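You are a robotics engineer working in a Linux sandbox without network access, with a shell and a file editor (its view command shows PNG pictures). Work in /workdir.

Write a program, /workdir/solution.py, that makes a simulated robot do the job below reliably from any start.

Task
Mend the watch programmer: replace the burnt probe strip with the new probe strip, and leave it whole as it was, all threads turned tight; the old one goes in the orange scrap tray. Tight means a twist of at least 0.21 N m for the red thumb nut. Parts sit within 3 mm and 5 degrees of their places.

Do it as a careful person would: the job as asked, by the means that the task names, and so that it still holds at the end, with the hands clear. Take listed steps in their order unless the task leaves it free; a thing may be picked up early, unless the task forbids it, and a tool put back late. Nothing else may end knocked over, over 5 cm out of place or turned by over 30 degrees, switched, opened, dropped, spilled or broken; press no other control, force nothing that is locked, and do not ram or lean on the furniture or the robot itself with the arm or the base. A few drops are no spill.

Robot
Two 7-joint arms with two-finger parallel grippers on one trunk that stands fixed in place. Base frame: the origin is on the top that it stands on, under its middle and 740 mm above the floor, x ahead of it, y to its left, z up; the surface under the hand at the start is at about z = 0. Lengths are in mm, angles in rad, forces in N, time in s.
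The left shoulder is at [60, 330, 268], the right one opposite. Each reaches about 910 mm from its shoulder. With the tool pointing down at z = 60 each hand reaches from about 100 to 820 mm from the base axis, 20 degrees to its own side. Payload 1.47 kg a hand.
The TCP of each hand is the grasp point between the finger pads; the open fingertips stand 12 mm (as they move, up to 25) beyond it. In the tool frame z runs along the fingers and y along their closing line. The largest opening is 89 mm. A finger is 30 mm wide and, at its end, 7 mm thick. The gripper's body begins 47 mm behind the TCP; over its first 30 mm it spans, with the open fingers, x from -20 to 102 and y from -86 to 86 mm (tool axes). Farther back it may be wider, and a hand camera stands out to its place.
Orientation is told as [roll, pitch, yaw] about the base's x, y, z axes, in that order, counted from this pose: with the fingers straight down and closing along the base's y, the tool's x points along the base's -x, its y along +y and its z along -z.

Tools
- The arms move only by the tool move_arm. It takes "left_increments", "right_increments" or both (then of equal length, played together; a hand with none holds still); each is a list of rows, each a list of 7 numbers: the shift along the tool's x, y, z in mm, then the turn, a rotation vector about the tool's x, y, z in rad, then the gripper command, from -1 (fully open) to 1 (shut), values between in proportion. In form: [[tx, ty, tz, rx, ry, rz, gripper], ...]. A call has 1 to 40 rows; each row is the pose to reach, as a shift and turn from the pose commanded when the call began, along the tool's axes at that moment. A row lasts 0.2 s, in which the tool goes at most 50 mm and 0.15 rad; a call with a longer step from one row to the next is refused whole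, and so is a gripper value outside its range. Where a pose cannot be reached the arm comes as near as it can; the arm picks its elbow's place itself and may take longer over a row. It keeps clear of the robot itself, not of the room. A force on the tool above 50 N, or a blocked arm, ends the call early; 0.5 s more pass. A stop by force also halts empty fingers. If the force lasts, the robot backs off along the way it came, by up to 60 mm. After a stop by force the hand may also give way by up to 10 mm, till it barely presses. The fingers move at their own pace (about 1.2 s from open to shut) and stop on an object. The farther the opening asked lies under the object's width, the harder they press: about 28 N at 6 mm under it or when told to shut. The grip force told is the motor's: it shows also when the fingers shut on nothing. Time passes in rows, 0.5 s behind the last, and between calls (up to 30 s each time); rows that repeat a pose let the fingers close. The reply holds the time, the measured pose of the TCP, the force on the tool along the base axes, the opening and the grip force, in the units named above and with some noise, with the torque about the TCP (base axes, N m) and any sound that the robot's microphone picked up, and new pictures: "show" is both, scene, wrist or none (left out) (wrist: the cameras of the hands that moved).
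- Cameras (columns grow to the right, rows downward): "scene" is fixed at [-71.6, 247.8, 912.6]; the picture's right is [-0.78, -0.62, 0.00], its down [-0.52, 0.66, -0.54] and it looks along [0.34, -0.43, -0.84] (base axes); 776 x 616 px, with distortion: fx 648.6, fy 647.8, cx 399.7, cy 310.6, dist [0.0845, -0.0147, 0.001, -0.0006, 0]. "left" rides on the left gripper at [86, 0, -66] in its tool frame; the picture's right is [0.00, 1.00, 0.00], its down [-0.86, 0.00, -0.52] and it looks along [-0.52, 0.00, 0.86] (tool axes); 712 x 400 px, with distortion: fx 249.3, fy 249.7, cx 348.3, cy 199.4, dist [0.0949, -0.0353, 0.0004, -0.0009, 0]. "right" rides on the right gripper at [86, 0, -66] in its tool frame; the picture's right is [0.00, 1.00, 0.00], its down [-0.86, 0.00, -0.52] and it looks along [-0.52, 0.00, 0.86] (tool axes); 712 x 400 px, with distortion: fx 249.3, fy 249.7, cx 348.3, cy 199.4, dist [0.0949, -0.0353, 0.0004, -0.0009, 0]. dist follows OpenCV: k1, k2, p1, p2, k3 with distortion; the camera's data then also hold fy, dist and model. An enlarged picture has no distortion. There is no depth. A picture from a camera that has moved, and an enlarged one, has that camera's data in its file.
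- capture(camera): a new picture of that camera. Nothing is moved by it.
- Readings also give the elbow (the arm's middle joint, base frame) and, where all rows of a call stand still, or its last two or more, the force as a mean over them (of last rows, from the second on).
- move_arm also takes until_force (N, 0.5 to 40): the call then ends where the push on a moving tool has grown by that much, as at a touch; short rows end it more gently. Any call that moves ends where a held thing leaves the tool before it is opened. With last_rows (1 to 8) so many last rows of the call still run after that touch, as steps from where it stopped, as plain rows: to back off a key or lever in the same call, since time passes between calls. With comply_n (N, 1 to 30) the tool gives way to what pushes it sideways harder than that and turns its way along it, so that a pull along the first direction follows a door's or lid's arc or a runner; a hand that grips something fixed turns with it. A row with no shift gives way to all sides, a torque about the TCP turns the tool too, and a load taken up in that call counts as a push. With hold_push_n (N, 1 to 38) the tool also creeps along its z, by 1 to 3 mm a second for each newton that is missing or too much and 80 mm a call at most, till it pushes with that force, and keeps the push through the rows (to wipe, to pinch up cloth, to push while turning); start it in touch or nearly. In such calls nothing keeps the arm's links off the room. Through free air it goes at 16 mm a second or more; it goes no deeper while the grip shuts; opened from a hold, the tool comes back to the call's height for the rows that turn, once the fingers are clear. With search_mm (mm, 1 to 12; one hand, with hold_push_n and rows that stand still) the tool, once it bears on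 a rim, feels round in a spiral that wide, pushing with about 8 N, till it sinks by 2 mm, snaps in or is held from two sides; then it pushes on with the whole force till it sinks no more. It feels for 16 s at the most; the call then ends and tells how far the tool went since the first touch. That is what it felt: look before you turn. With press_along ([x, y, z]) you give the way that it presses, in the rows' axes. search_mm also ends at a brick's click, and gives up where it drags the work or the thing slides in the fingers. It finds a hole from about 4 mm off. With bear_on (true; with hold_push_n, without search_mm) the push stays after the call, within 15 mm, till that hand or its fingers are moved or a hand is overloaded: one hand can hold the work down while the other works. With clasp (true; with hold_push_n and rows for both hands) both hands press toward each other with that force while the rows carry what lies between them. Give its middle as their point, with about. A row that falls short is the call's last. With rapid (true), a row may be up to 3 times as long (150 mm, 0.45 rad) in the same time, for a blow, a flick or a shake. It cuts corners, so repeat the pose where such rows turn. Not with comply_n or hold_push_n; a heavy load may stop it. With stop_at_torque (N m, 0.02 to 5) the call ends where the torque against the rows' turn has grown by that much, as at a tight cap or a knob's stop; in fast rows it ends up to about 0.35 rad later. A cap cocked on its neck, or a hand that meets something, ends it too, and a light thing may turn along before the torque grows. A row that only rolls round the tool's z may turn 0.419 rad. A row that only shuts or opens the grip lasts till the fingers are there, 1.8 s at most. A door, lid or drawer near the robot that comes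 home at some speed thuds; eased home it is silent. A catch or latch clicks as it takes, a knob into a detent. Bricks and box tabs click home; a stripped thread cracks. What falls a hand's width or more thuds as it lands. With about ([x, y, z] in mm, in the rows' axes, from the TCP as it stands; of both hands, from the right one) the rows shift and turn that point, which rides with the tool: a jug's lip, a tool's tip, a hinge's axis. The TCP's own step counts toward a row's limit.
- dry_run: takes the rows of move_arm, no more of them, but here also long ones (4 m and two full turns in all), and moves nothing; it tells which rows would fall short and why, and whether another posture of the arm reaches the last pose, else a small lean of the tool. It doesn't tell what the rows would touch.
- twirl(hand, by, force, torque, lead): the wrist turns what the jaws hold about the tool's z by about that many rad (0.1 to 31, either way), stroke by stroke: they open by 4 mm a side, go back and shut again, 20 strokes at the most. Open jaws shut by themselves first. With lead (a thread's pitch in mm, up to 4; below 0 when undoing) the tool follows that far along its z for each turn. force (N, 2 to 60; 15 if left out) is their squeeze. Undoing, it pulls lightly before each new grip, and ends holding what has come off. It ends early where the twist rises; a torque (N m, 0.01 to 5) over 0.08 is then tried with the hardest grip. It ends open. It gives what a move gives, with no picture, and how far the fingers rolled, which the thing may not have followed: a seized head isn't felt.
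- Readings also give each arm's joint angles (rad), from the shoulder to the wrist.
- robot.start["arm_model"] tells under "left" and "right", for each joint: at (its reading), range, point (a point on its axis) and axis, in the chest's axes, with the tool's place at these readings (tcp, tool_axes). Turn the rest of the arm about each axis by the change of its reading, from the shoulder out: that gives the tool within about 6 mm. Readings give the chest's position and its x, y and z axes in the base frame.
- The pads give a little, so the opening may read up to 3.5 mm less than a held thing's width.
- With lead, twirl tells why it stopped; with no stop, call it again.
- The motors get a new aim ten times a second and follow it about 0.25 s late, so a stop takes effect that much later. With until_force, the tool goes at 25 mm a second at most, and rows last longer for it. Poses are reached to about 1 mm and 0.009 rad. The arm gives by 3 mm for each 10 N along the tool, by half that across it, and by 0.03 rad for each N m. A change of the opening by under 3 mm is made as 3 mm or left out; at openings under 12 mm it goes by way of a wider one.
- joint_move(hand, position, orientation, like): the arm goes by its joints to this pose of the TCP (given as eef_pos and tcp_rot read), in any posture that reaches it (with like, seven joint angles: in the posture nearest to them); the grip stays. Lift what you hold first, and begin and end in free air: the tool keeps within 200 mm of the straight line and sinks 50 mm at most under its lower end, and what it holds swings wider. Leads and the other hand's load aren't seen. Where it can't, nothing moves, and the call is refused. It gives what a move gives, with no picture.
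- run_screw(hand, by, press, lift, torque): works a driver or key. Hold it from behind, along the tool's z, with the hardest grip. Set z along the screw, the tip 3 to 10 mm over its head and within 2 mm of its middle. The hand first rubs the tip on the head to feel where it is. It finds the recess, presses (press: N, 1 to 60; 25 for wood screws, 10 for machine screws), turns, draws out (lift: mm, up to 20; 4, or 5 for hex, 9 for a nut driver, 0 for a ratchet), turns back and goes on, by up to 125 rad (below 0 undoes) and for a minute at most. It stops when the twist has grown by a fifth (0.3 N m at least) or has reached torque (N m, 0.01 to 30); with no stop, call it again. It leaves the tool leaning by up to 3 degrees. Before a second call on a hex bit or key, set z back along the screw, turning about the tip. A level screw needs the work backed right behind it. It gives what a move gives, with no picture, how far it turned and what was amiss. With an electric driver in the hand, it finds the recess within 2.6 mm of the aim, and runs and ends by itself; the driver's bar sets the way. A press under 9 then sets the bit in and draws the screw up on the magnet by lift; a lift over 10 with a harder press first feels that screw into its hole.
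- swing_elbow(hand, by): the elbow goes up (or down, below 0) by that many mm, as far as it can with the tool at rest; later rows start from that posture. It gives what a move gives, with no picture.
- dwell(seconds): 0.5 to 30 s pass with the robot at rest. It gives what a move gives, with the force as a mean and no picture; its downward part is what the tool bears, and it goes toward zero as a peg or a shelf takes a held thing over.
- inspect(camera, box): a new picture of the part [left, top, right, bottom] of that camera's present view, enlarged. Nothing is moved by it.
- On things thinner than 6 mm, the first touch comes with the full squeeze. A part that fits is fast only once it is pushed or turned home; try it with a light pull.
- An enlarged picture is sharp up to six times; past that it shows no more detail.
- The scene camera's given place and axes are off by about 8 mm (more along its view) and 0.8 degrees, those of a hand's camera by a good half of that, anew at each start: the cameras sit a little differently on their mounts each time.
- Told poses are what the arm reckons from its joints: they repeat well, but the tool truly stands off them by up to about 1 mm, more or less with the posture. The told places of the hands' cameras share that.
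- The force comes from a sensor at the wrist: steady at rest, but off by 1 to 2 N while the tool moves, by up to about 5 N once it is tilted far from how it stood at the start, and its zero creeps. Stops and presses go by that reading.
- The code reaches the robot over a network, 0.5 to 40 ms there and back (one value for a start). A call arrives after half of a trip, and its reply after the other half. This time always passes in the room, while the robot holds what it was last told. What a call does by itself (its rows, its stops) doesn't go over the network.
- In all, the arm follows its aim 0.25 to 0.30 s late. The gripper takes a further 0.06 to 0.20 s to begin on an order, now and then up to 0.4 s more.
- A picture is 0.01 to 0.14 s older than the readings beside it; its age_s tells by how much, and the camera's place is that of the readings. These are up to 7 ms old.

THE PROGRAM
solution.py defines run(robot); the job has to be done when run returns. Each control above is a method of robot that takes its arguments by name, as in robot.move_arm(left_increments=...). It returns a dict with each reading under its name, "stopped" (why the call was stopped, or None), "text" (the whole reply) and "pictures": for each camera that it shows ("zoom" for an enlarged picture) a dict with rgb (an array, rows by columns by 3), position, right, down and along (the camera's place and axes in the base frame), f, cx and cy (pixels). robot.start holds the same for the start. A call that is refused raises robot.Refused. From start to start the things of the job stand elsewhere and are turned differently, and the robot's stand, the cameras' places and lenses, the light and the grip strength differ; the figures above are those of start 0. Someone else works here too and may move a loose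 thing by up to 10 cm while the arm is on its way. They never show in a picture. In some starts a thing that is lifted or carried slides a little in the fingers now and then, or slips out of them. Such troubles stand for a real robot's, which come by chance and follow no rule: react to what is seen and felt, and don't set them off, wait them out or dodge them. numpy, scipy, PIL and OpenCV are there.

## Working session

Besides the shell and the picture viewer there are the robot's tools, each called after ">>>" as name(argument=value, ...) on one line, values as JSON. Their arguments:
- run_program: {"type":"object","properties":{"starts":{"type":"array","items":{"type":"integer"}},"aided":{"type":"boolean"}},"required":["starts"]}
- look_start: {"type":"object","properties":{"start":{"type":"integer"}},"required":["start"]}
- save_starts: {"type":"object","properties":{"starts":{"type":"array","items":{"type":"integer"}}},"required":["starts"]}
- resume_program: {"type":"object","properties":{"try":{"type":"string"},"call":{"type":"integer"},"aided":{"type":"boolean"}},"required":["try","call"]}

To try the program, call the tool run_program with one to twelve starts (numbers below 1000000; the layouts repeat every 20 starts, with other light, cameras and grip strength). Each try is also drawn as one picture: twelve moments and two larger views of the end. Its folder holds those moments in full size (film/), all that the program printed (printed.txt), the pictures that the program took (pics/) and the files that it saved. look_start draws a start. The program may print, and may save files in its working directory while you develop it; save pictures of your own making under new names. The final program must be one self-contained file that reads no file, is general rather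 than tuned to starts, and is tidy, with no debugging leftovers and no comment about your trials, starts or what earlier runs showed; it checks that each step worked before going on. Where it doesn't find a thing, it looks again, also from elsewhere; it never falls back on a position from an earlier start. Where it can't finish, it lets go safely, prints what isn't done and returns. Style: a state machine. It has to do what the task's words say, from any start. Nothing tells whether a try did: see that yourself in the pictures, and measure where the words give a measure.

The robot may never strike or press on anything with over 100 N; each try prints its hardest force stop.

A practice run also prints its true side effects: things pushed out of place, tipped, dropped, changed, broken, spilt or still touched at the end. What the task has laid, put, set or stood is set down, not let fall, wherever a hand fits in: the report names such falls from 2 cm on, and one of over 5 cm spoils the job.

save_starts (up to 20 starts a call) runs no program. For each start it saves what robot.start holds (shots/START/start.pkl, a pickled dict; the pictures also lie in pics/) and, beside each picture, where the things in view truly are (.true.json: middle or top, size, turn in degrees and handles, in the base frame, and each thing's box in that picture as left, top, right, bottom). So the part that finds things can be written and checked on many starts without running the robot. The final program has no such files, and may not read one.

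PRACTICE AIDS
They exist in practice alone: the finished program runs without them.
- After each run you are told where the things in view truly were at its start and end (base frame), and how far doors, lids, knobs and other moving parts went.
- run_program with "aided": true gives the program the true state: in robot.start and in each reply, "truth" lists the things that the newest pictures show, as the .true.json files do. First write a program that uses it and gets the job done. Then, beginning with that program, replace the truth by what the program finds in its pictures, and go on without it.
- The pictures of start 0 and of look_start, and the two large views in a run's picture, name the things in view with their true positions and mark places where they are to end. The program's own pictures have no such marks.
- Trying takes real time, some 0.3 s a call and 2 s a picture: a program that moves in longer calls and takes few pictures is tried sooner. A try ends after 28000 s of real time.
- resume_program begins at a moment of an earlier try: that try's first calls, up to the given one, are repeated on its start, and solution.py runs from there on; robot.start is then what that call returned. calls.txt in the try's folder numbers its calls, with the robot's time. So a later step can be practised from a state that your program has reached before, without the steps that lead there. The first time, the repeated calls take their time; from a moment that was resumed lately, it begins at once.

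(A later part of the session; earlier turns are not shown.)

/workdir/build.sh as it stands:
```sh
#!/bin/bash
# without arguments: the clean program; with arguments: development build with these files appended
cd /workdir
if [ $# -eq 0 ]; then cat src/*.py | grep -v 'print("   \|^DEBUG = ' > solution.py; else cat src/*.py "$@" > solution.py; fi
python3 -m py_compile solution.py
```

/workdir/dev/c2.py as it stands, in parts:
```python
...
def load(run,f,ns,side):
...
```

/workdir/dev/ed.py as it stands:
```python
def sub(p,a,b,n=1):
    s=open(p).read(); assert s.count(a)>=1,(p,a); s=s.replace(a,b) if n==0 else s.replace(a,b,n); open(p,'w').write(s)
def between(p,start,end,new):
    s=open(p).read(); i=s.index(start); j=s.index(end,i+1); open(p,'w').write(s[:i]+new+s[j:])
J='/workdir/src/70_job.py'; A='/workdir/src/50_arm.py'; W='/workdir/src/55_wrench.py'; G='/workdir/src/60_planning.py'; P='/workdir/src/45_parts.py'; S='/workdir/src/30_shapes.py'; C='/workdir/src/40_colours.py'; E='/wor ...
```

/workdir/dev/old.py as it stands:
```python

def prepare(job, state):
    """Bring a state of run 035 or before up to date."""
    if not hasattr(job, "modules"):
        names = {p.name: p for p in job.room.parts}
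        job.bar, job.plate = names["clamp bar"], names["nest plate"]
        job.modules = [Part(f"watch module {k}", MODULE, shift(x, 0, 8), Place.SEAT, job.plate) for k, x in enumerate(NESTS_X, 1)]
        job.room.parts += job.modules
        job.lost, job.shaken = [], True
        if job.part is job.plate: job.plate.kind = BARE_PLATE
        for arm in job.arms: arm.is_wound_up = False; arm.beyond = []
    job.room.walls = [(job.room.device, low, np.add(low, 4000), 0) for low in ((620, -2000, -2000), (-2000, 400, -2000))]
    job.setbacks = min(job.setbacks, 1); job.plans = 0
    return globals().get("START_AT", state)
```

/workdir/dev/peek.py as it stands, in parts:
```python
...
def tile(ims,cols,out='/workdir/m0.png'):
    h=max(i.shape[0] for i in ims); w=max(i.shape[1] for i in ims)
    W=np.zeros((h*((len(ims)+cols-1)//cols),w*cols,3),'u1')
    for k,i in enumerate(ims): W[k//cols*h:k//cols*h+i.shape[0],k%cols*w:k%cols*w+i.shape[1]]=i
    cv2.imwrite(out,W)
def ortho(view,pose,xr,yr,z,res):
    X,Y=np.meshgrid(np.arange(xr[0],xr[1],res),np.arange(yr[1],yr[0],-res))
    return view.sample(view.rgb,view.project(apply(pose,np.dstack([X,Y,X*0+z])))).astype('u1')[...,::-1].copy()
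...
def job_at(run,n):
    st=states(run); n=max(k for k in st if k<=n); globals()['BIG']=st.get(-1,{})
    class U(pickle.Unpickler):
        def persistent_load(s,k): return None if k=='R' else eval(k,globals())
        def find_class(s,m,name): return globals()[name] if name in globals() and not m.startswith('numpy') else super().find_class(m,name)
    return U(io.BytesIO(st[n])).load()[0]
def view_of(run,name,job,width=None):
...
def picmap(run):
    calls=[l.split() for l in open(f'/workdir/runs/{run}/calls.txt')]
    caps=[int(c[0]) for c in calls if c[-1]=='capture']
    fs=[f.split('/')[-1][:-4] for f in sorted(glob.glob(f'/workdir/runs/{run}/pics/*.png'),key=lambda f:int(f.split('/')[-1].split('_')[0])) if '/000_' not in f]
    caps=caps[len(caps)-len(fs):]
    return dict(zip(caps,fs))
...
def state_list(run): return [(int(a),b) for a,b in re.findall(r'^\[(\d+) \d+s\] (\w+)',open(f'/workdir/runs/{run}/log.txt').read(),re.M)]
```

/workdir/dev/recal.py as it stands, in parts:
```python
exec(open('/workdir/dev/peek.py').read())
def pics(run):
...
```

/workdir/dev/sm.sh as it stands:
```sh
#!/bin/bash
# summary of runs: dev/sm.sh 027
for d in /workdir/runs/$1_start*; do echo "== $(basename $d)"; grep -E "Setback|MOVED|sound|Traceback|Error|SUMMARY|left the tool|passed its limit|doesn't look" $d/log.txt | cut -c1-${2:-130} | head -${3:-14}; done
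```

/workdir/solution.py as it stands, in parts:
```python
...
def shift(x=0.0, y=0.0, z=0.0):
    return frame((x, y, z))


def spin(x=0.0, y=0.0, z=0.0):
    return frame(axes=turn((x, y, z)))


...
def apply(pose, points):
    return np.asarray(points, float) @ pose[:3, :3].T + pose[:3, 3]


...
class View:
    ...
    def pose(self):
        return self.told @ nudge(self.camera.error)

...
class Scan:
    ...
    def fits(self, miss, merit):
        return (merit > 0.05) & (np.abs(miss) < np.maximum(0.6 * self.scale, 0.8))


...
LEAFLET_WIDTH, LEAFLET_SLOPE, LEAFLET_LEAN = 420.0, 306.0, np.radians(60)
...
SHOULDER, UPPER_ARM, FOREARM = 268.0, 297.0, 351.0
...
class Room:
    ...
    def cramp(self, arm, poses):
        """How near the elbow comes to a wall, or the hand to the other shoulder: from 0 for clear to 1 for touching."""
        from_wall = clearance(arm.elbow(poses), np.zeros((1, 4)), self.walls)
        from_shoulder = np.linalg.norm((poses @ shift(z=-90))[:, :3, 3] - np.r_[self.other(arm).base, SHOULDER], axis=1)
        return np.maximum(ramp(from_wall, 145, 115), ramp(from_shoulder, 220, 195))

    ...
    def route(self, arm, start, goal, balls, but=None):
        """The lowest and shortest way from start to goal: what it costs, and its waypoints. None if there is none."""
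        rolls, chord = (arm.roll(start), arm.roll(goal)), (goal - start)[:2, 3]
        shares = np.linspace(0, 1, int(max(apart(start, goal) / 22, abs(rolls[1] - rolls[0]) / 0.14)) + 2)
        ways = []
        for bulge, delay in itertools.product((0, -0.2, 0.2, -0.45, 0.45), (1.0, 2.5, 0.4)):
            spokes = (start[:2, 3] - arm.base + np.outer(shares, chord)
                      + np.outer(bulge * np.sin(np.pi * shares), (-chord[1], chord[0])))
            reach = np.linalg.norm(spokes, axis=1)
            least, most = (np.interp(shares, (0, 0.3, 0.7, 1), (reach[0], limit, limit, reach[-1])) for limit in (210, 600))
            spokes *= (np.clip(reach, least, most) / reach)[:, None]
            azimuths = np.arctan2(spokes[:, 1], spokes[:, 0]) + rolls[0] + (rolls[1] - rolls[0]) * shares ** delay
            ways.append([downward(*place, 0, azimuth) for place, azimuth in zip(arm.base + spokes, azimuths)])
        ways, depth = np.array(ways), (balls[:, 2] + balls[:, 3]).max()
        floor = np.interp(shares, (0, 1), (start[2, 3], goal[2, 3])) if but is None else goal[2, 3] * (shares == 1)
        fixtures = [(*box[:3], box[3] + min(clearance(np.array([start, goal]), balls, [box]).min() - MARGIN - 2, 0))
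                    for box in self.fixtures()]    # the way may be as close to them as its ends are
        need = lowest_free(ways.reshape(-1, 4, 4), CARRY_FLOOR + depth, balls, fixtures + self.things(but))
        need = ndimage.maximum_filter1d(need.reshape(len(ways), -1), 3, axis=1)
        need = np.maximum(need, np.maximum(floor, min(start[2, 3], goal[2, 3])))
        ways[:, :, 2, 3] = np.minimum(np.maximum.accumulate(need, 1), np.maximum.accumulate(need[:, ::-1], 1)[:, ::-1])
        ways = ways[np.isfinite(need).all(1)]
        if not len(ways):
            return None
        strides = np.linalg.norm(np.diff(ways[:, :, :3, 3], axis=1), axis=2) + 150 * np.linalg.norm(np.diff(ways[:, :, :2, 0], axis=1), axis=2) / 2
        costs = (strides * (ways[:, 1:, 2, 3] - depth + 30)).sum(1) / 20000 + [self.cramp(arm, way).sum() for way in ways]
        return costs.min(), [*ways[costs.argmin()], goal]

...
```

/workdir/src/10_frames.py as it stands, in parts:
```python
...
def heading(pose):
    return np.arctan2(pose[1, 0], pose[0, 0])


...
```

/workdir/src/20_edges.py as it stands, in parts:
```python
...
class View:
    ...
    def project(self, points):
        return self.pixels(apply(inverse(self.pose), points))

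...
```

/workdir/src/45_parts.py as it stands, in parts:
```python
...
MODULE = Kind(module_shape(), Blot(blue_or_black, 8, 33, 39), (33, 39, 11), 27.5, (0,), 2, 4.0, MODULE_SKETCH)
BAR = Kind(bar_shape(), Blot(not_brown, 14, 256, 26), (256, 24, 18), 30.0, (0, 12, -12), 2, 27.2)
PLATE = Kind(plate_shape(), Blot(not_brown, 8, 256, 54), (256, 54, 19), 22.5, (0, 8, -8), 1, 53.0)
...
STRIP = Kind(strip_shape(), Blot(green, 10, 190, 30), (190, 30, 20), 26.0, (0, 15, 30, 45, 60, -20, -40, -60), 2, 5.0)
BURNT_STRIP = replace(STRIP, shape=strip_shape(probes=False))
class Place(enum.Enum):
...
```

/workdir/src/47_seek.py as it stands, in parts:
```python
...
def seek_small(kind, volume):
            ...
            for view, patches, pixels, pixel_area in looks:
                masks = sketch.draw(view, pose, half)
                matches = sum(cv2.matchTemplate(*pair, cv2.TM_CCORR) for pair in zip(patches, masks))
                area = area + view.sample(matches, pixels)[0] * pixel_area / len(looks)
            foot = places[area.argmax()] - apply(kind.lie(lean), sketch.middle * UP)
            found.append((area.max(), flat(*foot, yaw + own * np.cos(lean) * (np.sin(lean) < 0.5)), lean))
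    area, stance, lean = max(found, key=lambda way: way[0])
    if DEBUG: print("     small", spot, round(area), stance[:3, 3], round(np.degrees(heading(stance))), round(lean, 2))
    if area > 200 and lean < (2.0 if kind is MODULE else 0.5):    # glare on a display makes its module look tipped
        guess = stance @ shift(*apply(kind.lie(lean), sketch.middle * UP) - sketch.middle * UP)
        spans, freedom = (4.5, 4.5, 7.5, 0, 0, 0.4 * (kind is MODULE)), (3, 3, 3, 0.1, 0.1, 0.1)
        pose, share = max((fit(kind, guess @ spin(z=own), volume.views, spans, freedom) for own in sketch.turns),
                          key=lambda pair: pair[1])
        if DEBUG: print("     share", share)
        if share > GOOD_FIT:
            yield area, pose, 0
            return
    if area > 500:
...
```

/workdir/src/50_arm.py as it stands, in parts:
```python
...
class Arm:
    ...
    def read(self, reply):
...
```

```bash
cd /workdir; dev/sm.sh 052; grep -h "stands" runs/052_*/log.txt | awk '{print $(NF-2)}' | tr '\n' ' '; for s in 115 116; do grep -B6 -A22 "Setback" runs/052_start$s/log.txt | cut -c1-170; done; cp solution.py dev/solution_052_debug.py
```

```text
== 052_start110
SUMMARY calls 525 clock 894 MB 183 left []
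== 052_start111
SUMMARY calls 504 clock 854 MB 185 left []
== 052_start112
   !! 133 stopped in row 35 (right hand): the held thing left the tool; the commanded pose is now the measured one
Setback in CARRY: it slipped out of the right hand
SUMMARY calls 542 clock 933 MB 189 left []
== 052_start113
SUMMARY calls 535 clock 908 MB 182 left []
== 052_start114
   !! 154 stopped in row 4 (right hand): the held thing left the tool; the commanded pose is now the measured one
Setback in CARRY: it slipped out of the right hand
SUMMARY calls 544 clock 982 MB 252 left []
== 052_start115
Setback in SIGHT: the right thumb nut isn't where it was
Setback in SIGHT: the right thumb nut isn't where it was
SUMMARY calls 591 clock 998 MB 189 left []
== 052_start116
Setback in SIGHT: the right thumb nut isn't where it was
SUMMARY calls 587 clock 1061 MB 219 left []
== 052_start117
SUMMARY calls 518 clock 876 MB 182 left []
== 052_start118
SUMMARY calls 509 clock 879 MB 182 left []
== 052_start119
SUMMARY calls 517 clock 928 MB 183 left []
0.38 0.37 0.36 0.36 0.36 0.35 0.38 0.37 0.35 0.40 0.35 0.35 0.37 0.38 0.37 0.43 0.36 0.35 0.39 0.35    fit 0.93 [-1.2 -0.3 -0.7] [ 0  0 16] at [280.5  10.2  83.3]
   off [[-1.0, -0.7, -0.7], [-1.0, -0.7, -0.7]]
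Done: left thumb nut in its seat.
[378 647s] SIGHT right thumb nut right tool [-0. -0.] roll 1.6 -> SEAT [ 280. -220.] -38 roll 1.8
   fit 0.20 [ 2.1 -6.6 -0. ] [   0    0 -131] at [ 185.9 -533.7   -0. ]
   fit 0.37 [-0.2  2.7  0. ] [  0   0 281] at [ 122.2 -558.4    0. ]
Setback in SIGHT: the right thumb nut isn't where it was
[383 657s] RECOVER  
[385 659s] FIND  
   fit 0.46 [ 0.8 -0.1 -0.9] [  33   20 -470] at [ 128.2 -551.6   -0.9]
   way 1420 1.0 [ 127.59 -552.17   -1.31] 51 0.0 0.0
[393 680s] SIGHT right thumb nut right tool [-0.  0.] roll 1.5 -> SEAT [ 280. -220.] -12 roll 1.8
   fit 0.56 [-2.  1. -0.] [   0    0 -142] at [ 129.6 -551.2   -0. ]
   fit 0.44 [-2.8 -1.3 -0. ] [  0   0 -35] at [ 126.4 -551.9   -0. ]
Setback in SIGHT: the right thumb nut isn't where it was
[395 688s] RECOVER  
[397 690s] FIND  
   way 1260 0.8 [ 127.09 -550.67   -1.25] 20 0.0 0.6
[405 710s] SIGHT right thumb nut right tool [4. 0.] roll 1.6 -> TABLE [ 144. -536.] -68 roll 0.0
[406 718s] PICK_UP  
[413 725s] LIFT  
   hold d [0. 0. 0.] [0 0 0]
[414 726s] CARRY  
   hold d [0. 0. 0.] [0 0 0]
[415 728s] LOWER  
   down [ 0.3 -0.  -1.2] [-0.2 -0.1  1.2] [0.06 0.06 0.01]
[419 734s] RELEASE  
[421 737s] FIND  
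   fit 0.79 [-0.2 -0.3  0.7] [ -4  14 215] at [ 156.2 -584.3    0.7]
   way 1392 1.0 [ 156.15 -584.34    0.69] 64 0.01 0
[429 757s] SIGHT right thumb nut right tool [0. 0.] roll 1.6 -> SEAT [ 280. -220.] 168 roll 1.8
   fit 0.94 [-0.2  0.2 -0. ] [0 0 3] at [ 155.9 -584.4   -0. ]
   fit 0.93 [-2.3 -2.   0. ] [  0   0 197] at [ 155.9 -584.4    0. ]
[431 764s] GRASP  
   fit 0.96 [-0.1  0.2 -0. ] [  0   0 -14] at [ 155.7 -584.4   -0. ]
   fit 1.00 [ 0.2 -0.2  0. ] [  0   0 -10] at [ 156.5 -585.1    0. ]
   seen 1.00 [-0.27  0.2  -0.38]
   fit 0.92 [-0.4 -0.2 -0.1] [  0   0 -48] at [280.3 -39.6  83.9]
   off [[-0.4, -0.2, -0.1], [-0.4, -0.2, -0.1]]
Done: left thumb nut in its seat.
[366 660s] SIGHT right thumb nut right tool [-0.  0.] roll 1.5 -> SEAT [ 281. -270.] -23 roll 1.8
   fit 0.01 [ -9.4 -10.5   0. ] [  0   0 298] at [ 185.2 -523.8    0. ]
   fit 0.58 [ 1.7  0.7 -0. ] [ 0  0 66] at [ 140.3 -484.3   -0. ]
Setback in SIGHT: the right thumb nut isn't where it was
[371 671s] RECOVER  
[373 673s] FIND  
   fit 0.88 [-0.1 -0.2 -0.4] [  8 -21 -57] at [ 126.3 -480.2    0.6]
   way 1461 1.0 [ 126.25 -480.22    0.61] -55 0.02 0
   way 1477 0.8 [ 126.25 -480.22   -2.25] -60 0.0 0.6
[390 721s] SIGHT right thumb nut right tool [4. 0.] roll 0.1 -> TABLE [ 128. -504.] -67 roll 0.0
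[391 732s] PICK_UP  
[396 738s] LIFT  
   hold d [0. 0. 0.] [0 0 0]
[397 739s] CARRY  
   hold d [0. 0. 0.] [0 0 0]
[398 742s] LOWER  
   down [-0.6  0.1  1.4] [ 0.6 -0.4 -0.4] [ 0.05  0.05 -0.01]
[402 748s] RELEASE  
[404 751s] FIND  
   way 1273 0.8 [ 188.   -614.5    -2.25] 140 0.0 0.6
[412 770s] SIGHT right thumb nut right tool [4. 0.] roll -2.7 -> TABLE [ 176. -600.] -67 roll -0.0
[414 787s] PICK_UP  
[421 794s] LIFT  
   hold d [0. 0. 0.] [0 0 0]
[422 796s] CARRY  
   hold d [0. 0. 0.] [0 0 0]
```

```bash
cd /workdir && cat > /tmp/c6.py <<'EOF'
exec(open('/workdir/dev/peek.py').read())
ims=[]
for run,c0,c1,p in (('052_start115',378,396,(127.5,-552,10)),('052_start116',366,372,(126.2,-480.2,10)),('052_start116',404,412,(188,-614,10))):
    m=picmap(run); job=job_at(run,c0)
    for c in m:
        if c0<c<=c1:
            v=view_of(run,m[c],job,52); u=v.project(np.array(p,float))
            im=cv2.resize(cv2.getRectSubPix(v.rgb[...,::-1].astype('u1').copy(),(100,100),(float(u[0]),float(u[1]))),None,fx=3,fy=3,interpolation=cv2.INTER_CUBIC)
            cv2.putText(im,f'{run[-3:]} {c} {u.round()}',(3,15),0,.5,(255,255,255)); ims.append(im)
tile(ims,6)
EOF
python3 /tmp/c6.py; sed -n '/\[404 751s\]/,/GRASP/p' runs/052_start116/log.txt | cut -c1-150 | tail -22
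```

```text
[404 751s] FIND  
   way 1273 0.8 [ 188.   -614.5    -2.25] 140 0.0 0.6
[412 770s] SIGHT right thumb nut right tool [4. 0.] roll -2.7 -> TABLE [ 176. -600.] -67 roll -0.0
[414 787s] PICK_UP  
[421 794s] LIFT  
   hold d [0. 0. 0.] [0 0 0]
[422 796s] CARRY  
   hold d [0. 0. 0.] [0 0 0]
[423 800s] LOWER  
   down [-0.4 -0.2 -1. ] [ 0.7 -0.7 -0.3] [ 0.06  0.08 -0.04]
[427 806s] RELEASE  
[429 809s] FIND  
   fit 0.92 [0.1 0.5 0. ] [  -4   -4 -136] at [ 178.1 -597.5    0. ]
   way 1356 1.0 [ 178.11 -597.47    0.04] -8 0.01 0
[437 824s] SIGHT right thumb nut right tool [ 0. -0.] roll 1.7 -> SEAT [ 281. -270.] -100 roll 1.8
   fit 0.96 [ 0.4 -0.5  0. ] [   0    0 -445] at [ 177.8 -596.9    0. ]
   fit 0.96 [-0.7 -1.6  0. ] [   0    0 -571] at [ 177.8 -596.9    0. ]
[439 831s] SIGHT right thumb nut right tool [ 0. -0.] roll 1.7 -> SEAT [ 281. -270.] -126 roll 1.8
   fit 0.97 [ 0.1 -0.  -0. ] [0 0 1] at [ 177.8 -596.8   -0. ]
   fit 0.97 [-1. -1.  0.] [   0    0 -571] at [ 177.8 -596.8    0. ]
[441 833s] GRASP  
```

View /workdir/m0.png

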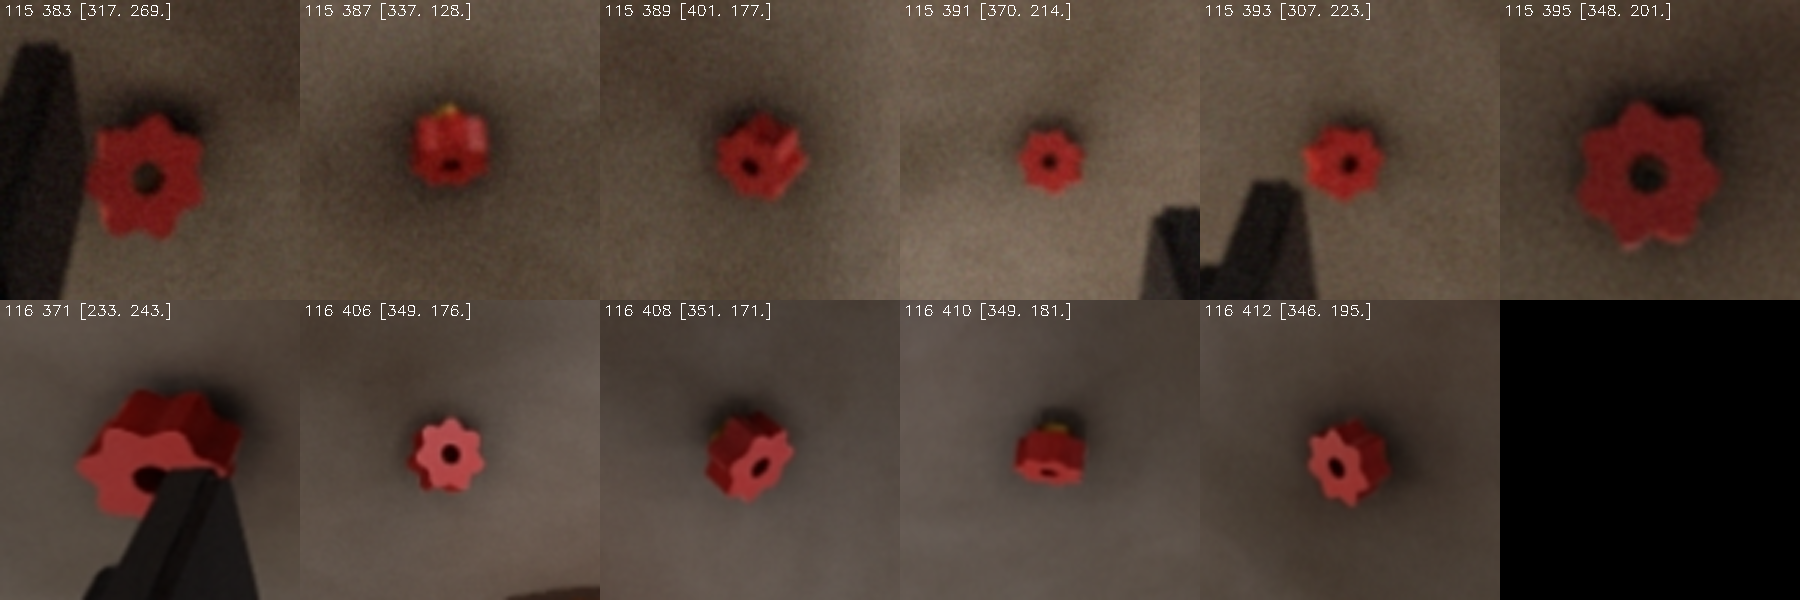

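```bash
cd /workdir && cat > /tmp/c7.py <<'EOF'
exec(open('/workdir/dev/peek.py').read())
ims=[]
for run in ('052_start113','052_start117'):
    m=picmap(run); L=state_list(run)
    for k,(c,s) in enumerate(L):
        if s=='SIGHT':
            job=job_at(run,c)
            if job.part.kind in (STRIP,BURNT_STRIP) or (job.part.kind in (BAR,) and job.part.place is Place.SEAT):
                cc=[x for x in m if x>c][0]; v=view_of(run,m[cc],job); after=job_at(run,L[k+1][0]); p=after.part.pose
                z=11.6 if job.part.kind is not BAR else 18
                im=ortho(v,p,(-135,135),(-25,25),z,0.2); cv2.putText(im,f'{run} {job.part.name} {np.degrees(heading(p)):.0f}',(3,15),0,.5,(255,255,255)); ims.append(im)
tile(ims,1)
EOF
python3 /tmp/c7.py; python3 - <<'EOF'
import json,glob
f=sorted(glob.glob('/workdir/shots/*/pics/*.true.json')+glob.glob('/workdir/shots/*/*.true.json'))[0]; print(f)
for t in json.load(open(f)): print(t)
EOF
```

```text
/workdir/shots/0/pics/000_left.true.json
time_s
things
```

View /workdir/m0.png

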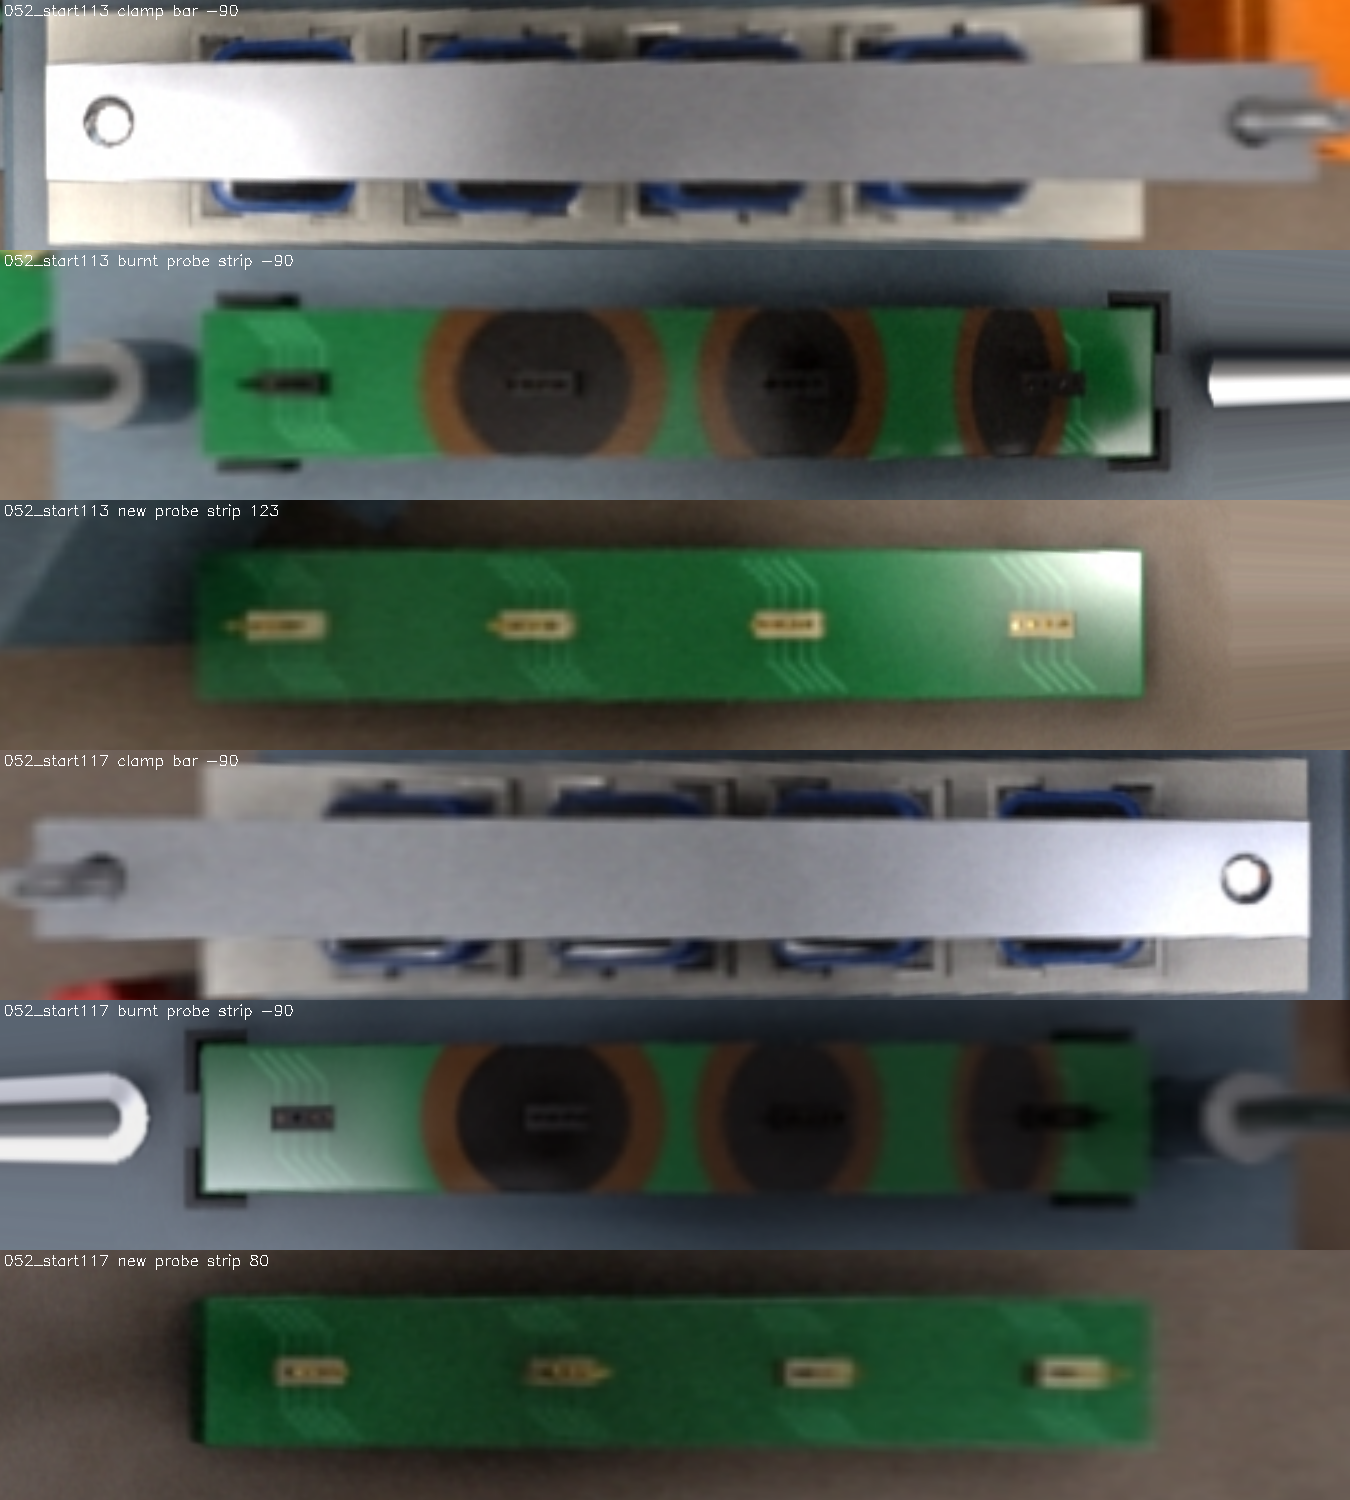

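```bash
cd /workdir && cat > /tmp/e1.py <<'EOF'
exec(open('/workdir/dev/ed.py').read())
K='/workdir/src/47_seek.py'
sub(K,"    if area > 200 and lean < (2.0 if kind is MODULE else 0.5):    # glare on a display makes its module look tipped\n","    if area > 200 and lean < 2:    # glare and shade can make an upright part look tipped\n")
sub(P,"(0, 12, -12), 2, 27.2)","(0, 12, -12), 1, 27.2)")
sub('/workdir/dev/old.py',"job.lost, job.shaken = [], True","job.lost = []")
sub('/workdir/dev/old.py',"    job.room.walls =","    job.counts_due = getattr(job, 'counts_due', 3)\n    job.room.walls =")
EOF
python3 /tmp/e1.py; cat dev/lint.py; python3 dev/lint.py 1; cat src/*.py | grep -v 'print("   \|^DEBUG = ' | awk 'length>120' 
```

```text
"""Crude static check: attribute names that nothing defines; names that nothing uses; long lines."""
import ast, sys, builtins, glob, numpy as np, cv2, scipy.ndimage, itertools, enum, contextlib
from scipy.spatial.transform import Rotation
src=''.join(open(f).read() for f in sorted(glob.glob('/workdir/src/*.py')))
tree=ast.parse(src); ns={}; exec(src,ns)
defined=set(); used_attr={}; loads=set(); stores=set()
for n in ast.walk(tree):
    if isinstance(n,(ast.FunctionDef,ast.ClassDef)): defined.add(n.name); stores.add(n.name)
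    if isinstance(n,ast.arg): stores.add(n.arg)
    if isinstance(n,ast.ExceptHandler) and n.name: stores.add(n.name)
    if isinstance(n,ast.Attribute):
        if isinstance(n.ctx,ast.Store): defined.add(n.attr)
        else: used_attr.setdefault(n.attr,n.lineno)
        if isinstance(n.value,ast.Name) and n.value.id in ns and n.value.id[0].isupper() and not hasattr(ns[n.value.id],n.attr): print('no attr',n.value.id,n.attr,n.lineno)
    if isinstance(n,ast.Name):
        (stores if isinstance(n.ctx,ast.Store) else loads).add(n.id)
    if isinstance(n,ast.ClassDef):
        for b in n.body:
            for t in ast.walk(b) if isinstance(b,(ast.Assign,ast.AnnAssign)) else ():
                if isinstance(t,ast.Name) and isinstance(t.ctx,ast.Store): defined.add(t.id)
ext=set().union(*(dir(o) for o in (np,np.ndarray,np.linalg,cv2,scipy.ndimage,itertools,enum,contextlib,Rotation,str,list,set,dict)))
for a,l in used_attr.items():
    if a not in defined and a not in ext and a not in ("start","joint_move","value","move_arm","Refused","dry_run","capture"): print('undefined attr',a,l)
for a in loads-stores-set(ns)-set(dir(builtins)): print('undefined name',a)
states={s.name.lower() for s in ns['State']}
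for a in sorted((stores|defined)-loads-set(used_attr)-states):
    if not a.startswith('_'): print('unused',a)
kind_attrs=set(dir(ns['NUT'])); part_attrs=set(dir(ns['Part']('a',ns['NUT'],None)))
for n in ast.walk(tree):
    if isinstance(n,ast.Attribute):
        o=n.value.id if isinstance(n.value,ast.Name) else n.value.attr if isinstance(n.value,ast.Attribute) else None
        if o=='kind' and n.attr not in kind_attrs: print('kind.',n.attr,n.lineno)
        if o in('part','plate','module','bar','new') and n.attr not in part_attrs: print('part.',n.attr,n.lineno)
if len(sys.argv)>1:
    for k,l in enumerate(src.split('\n'),1):
        if len(l)>120: print('long',k,len(l),l.strip()[:50])
long 379 123 seeds, share = None, np.mean([fits[lengthwise == k
long 473 124 ring = apply(face, np.array([(-0.5, 0, 0), (0.5, 0
long 894 122 starts = pad + np.rint(np.outer(middles, (np.cos(s
long 897 129 found.append((scores[i, j, k], turned @ shift(step
long 937 171 if DEBUG: print("     ", round(share, 2), points, 
long 1046 132 rise = np.arctan2(up, out) + np.arccos(np.clip((sp
long 1407 126 cost += 6 * ((np.linalg.norm(poses[:, :3, 3] - pos
long 1421 124 least, most = (np.interp(shares, (0, 0.3, 0.7, 1),
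long 1436 147 strides = np.linalg.norm(np.diff(ways[:, :, :3, 3]
long 1437 122 costs = (strides * (ways[:, 1:, 2, 3] - depth + 30
long 1719 169 print("   near", self.arm.camera.error[:3], (1000 
long 2186 143 print("   centre", (inverse(self.goal) @ middle @ 
long 2303 230 for each in sorted(ways, key=lambda way: -way[0])[
long 2324 126 places = [pose for score, pose in sorted(spots, ke
        seeds, share = None, np.mean([fits[lengthwise == k].sum() / max(counts[lengthwise == k].sum(), 8) for k in (0, 1)])
    ring = apply(face, np.array([(-0.5, 0, 0), (0.5, 0, 0), (0.5, 1, 0), (-0.5, 1, 0)]) * (LEAFLET_WIDTH, LEAFLET_SLOPE, 0))
                starts = pad + np.rint(np.outer(middles, (np.cos(slope) / stride, np.sin(slope) / self.RISE))).astype(int)
                found.append((scores[i, j, k], turned @ shift(steps[0] + i * stride, steps[j], self.levels[k]) @ spin(y=-slope)))
        rise = np.arctan2(up, out) + np.arccos(np.clip((span ** 2 + UPPER_ARM ** 2 - FOREARM ** 2) / (2 * span * UPPER_ARM), -1, 1))
            cost += 6 * ((np.linalg.norm(poses[:, :3, 3] - pose[:3, 3], axis=1) < 60) & (poses[:, :2, 1] @ pose[:2, 1] > 0.8))
            least, most = (np.interp(shares, (0, 0.3, 0.7, 1), (reach[0], limit, limit, reach[-1])) for limit in (210, 600))
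        strides = np.linalg.norm(np.diff(ways[:, :, :3, 3], axis=1), axis=2) + 150 * np.linalg.norm(np.diff(ways[:, :, :2, 0], axis=1), axis=2) / 2
        costs = (strides * (ways[:, 1:, 2, 3] - depth + 30)).sum(1) / 20000 + [self.cramp(arm, way).sum() for way in ways]
        places = [pose for score, pose in sorted(spots, key=lambda spot: -spot[0]) if score > 0.25] + [room.device, room.tray]
```

```bash
cd /workdir && cat > /tmp/e1.py <<'EOF'
exec(open('/workdir/dev/ed.py').read())
K='/workdir/src/47_seek.py'
sub(E,"""        seeds, share = None, np.mean([fits[lengthwise == k].sum() / max(counts[lengthwise == k].sum(), 8) for k in (0, 1)])
""","""        share = np.mean([fits[lengthwise == k].sum() / max(counts[lengthwise == k].sum(), 8) for k in (0, 1)])
        seeds = None
""")
sub(S,"""    ring = apply(face, np.array([(-0.5, 0, 0), (0.5, 0, 0), (0.5, 1, 0), (-0.5, 1, 0)]) * (LEAFLET_WIDTH, LEAFLET_SLOPE, 0))
""","""    corners = np.array([(-0.5, 0, 0), (0.5, 0, 0), (0.5, 1, 0), (-0.5, 1, 0)])
    ring = apply(face, corners * (LEAFLET_WIDTH, LEAFLET_SLOPE, 0))
""")
sub(K,"""                starts = pad + np.rint(np.outer(middles, (np.cos(slope) / stride, np.sin(slope) / self.RISE))).astype(int)
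""","""                direction = np.cos(slope) / stride, np.sin(slope) / self.RISE
                starts = pad + np.rint(np.outer(middles, direction)).astype(int)
""")
sub(K,"""                found.append((scores[i, j, k], turned @ shift(steps[0] + i * stride, steps[j], self.levels[k]) @ spin(y=-slope)))
""","""                middle = shift(steps[0] + i * stride, steps[j], self.levels[k])
                found.append((scores[i, j, k], turned @ middle @ spin(y=-slope)))
""")
sub(A,"""        rise = np.arctan2(up, out) + np.arccos(np.clip((span ** 2 + UPPER_ARM ** 2 - FOREARM ** 2) / (2 * span * UPPER_ARM), -1, 1))
""","""        cosine = (span ** 2 + UPPER_ARM ** 2 - FOREARM ** 2) / (2 * span * UPPER_ARM)
        rise = np.arctan2(up, out) + np.arccos(np.clip(cosine, -1, 1))
""")
sub(G,"""            cost += 6 * ((np.linalg.norm(poses[:, :3, 3] - pose[:3, 3], axis=1) < 60) & (poses[:, :2, 1] @ pose[:2, 1] > 0.8))
""","""            is_near = np.linalg.norm(poses[:, :3, 3] - pose[:3, 3], axis=1) < 60
            cost += 6 * (is_near & (poses[:, :2, 1] @ pose[:2, 1] > 0.8))
""")
sub(G,"""            least, most = (np.interp(shares, (0, 0.3, 0.7, 1), (reach[0], limit, limit, reach[-1])) for limit in (210, 600))
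""","""            least, most = (np.interp(shares, (0, 0.3, 0.7, 1), (reach[0], limit, limit, reach[-1]))
                           for limit in (210, 600))
""")
between(G,"        strides = np.linalg.norm(np.diff(ways","        return costs.min()","""        strides = sum(lever * np.linalg.norm(np.diff(ways[:, :, :3, column], axis=1), axis=2)
                      for column, lever in ((3, 1), (0, 75)))
        costs = (strides * (ways[:, 1:, 2, 3] - depth + 30)).sum(1) / 20000
        costs += [self.cramp(arm, way).sum() for way in ways]
""")
sub(J,"""        places = [pose for score, pose in sorted(spots, key=lambda spot: -spot[0]) if score > 0.25] + [room.device, room.tray]
""","""        spots.sort(key=lambda spot: -spot[0])
        places = [pose for score, pose in spots if score > 0.25] + [room.device, room.tray]
""")
EOF
python3 /tmp/e1.py; python3 dev/lint.py; ./build.sh; awk 'length>120' solution.py; wc -l solution.py; grep -n -B3 "^def distinct" solution.py; ./build.sh dev/debug.py
```

```text
2340 solution.py
902-        return distinct(pose for _, pose in sorted(found, key=lambda pair: -pair[0])[:200])
903-
904-
905:def distinct(poses):
```

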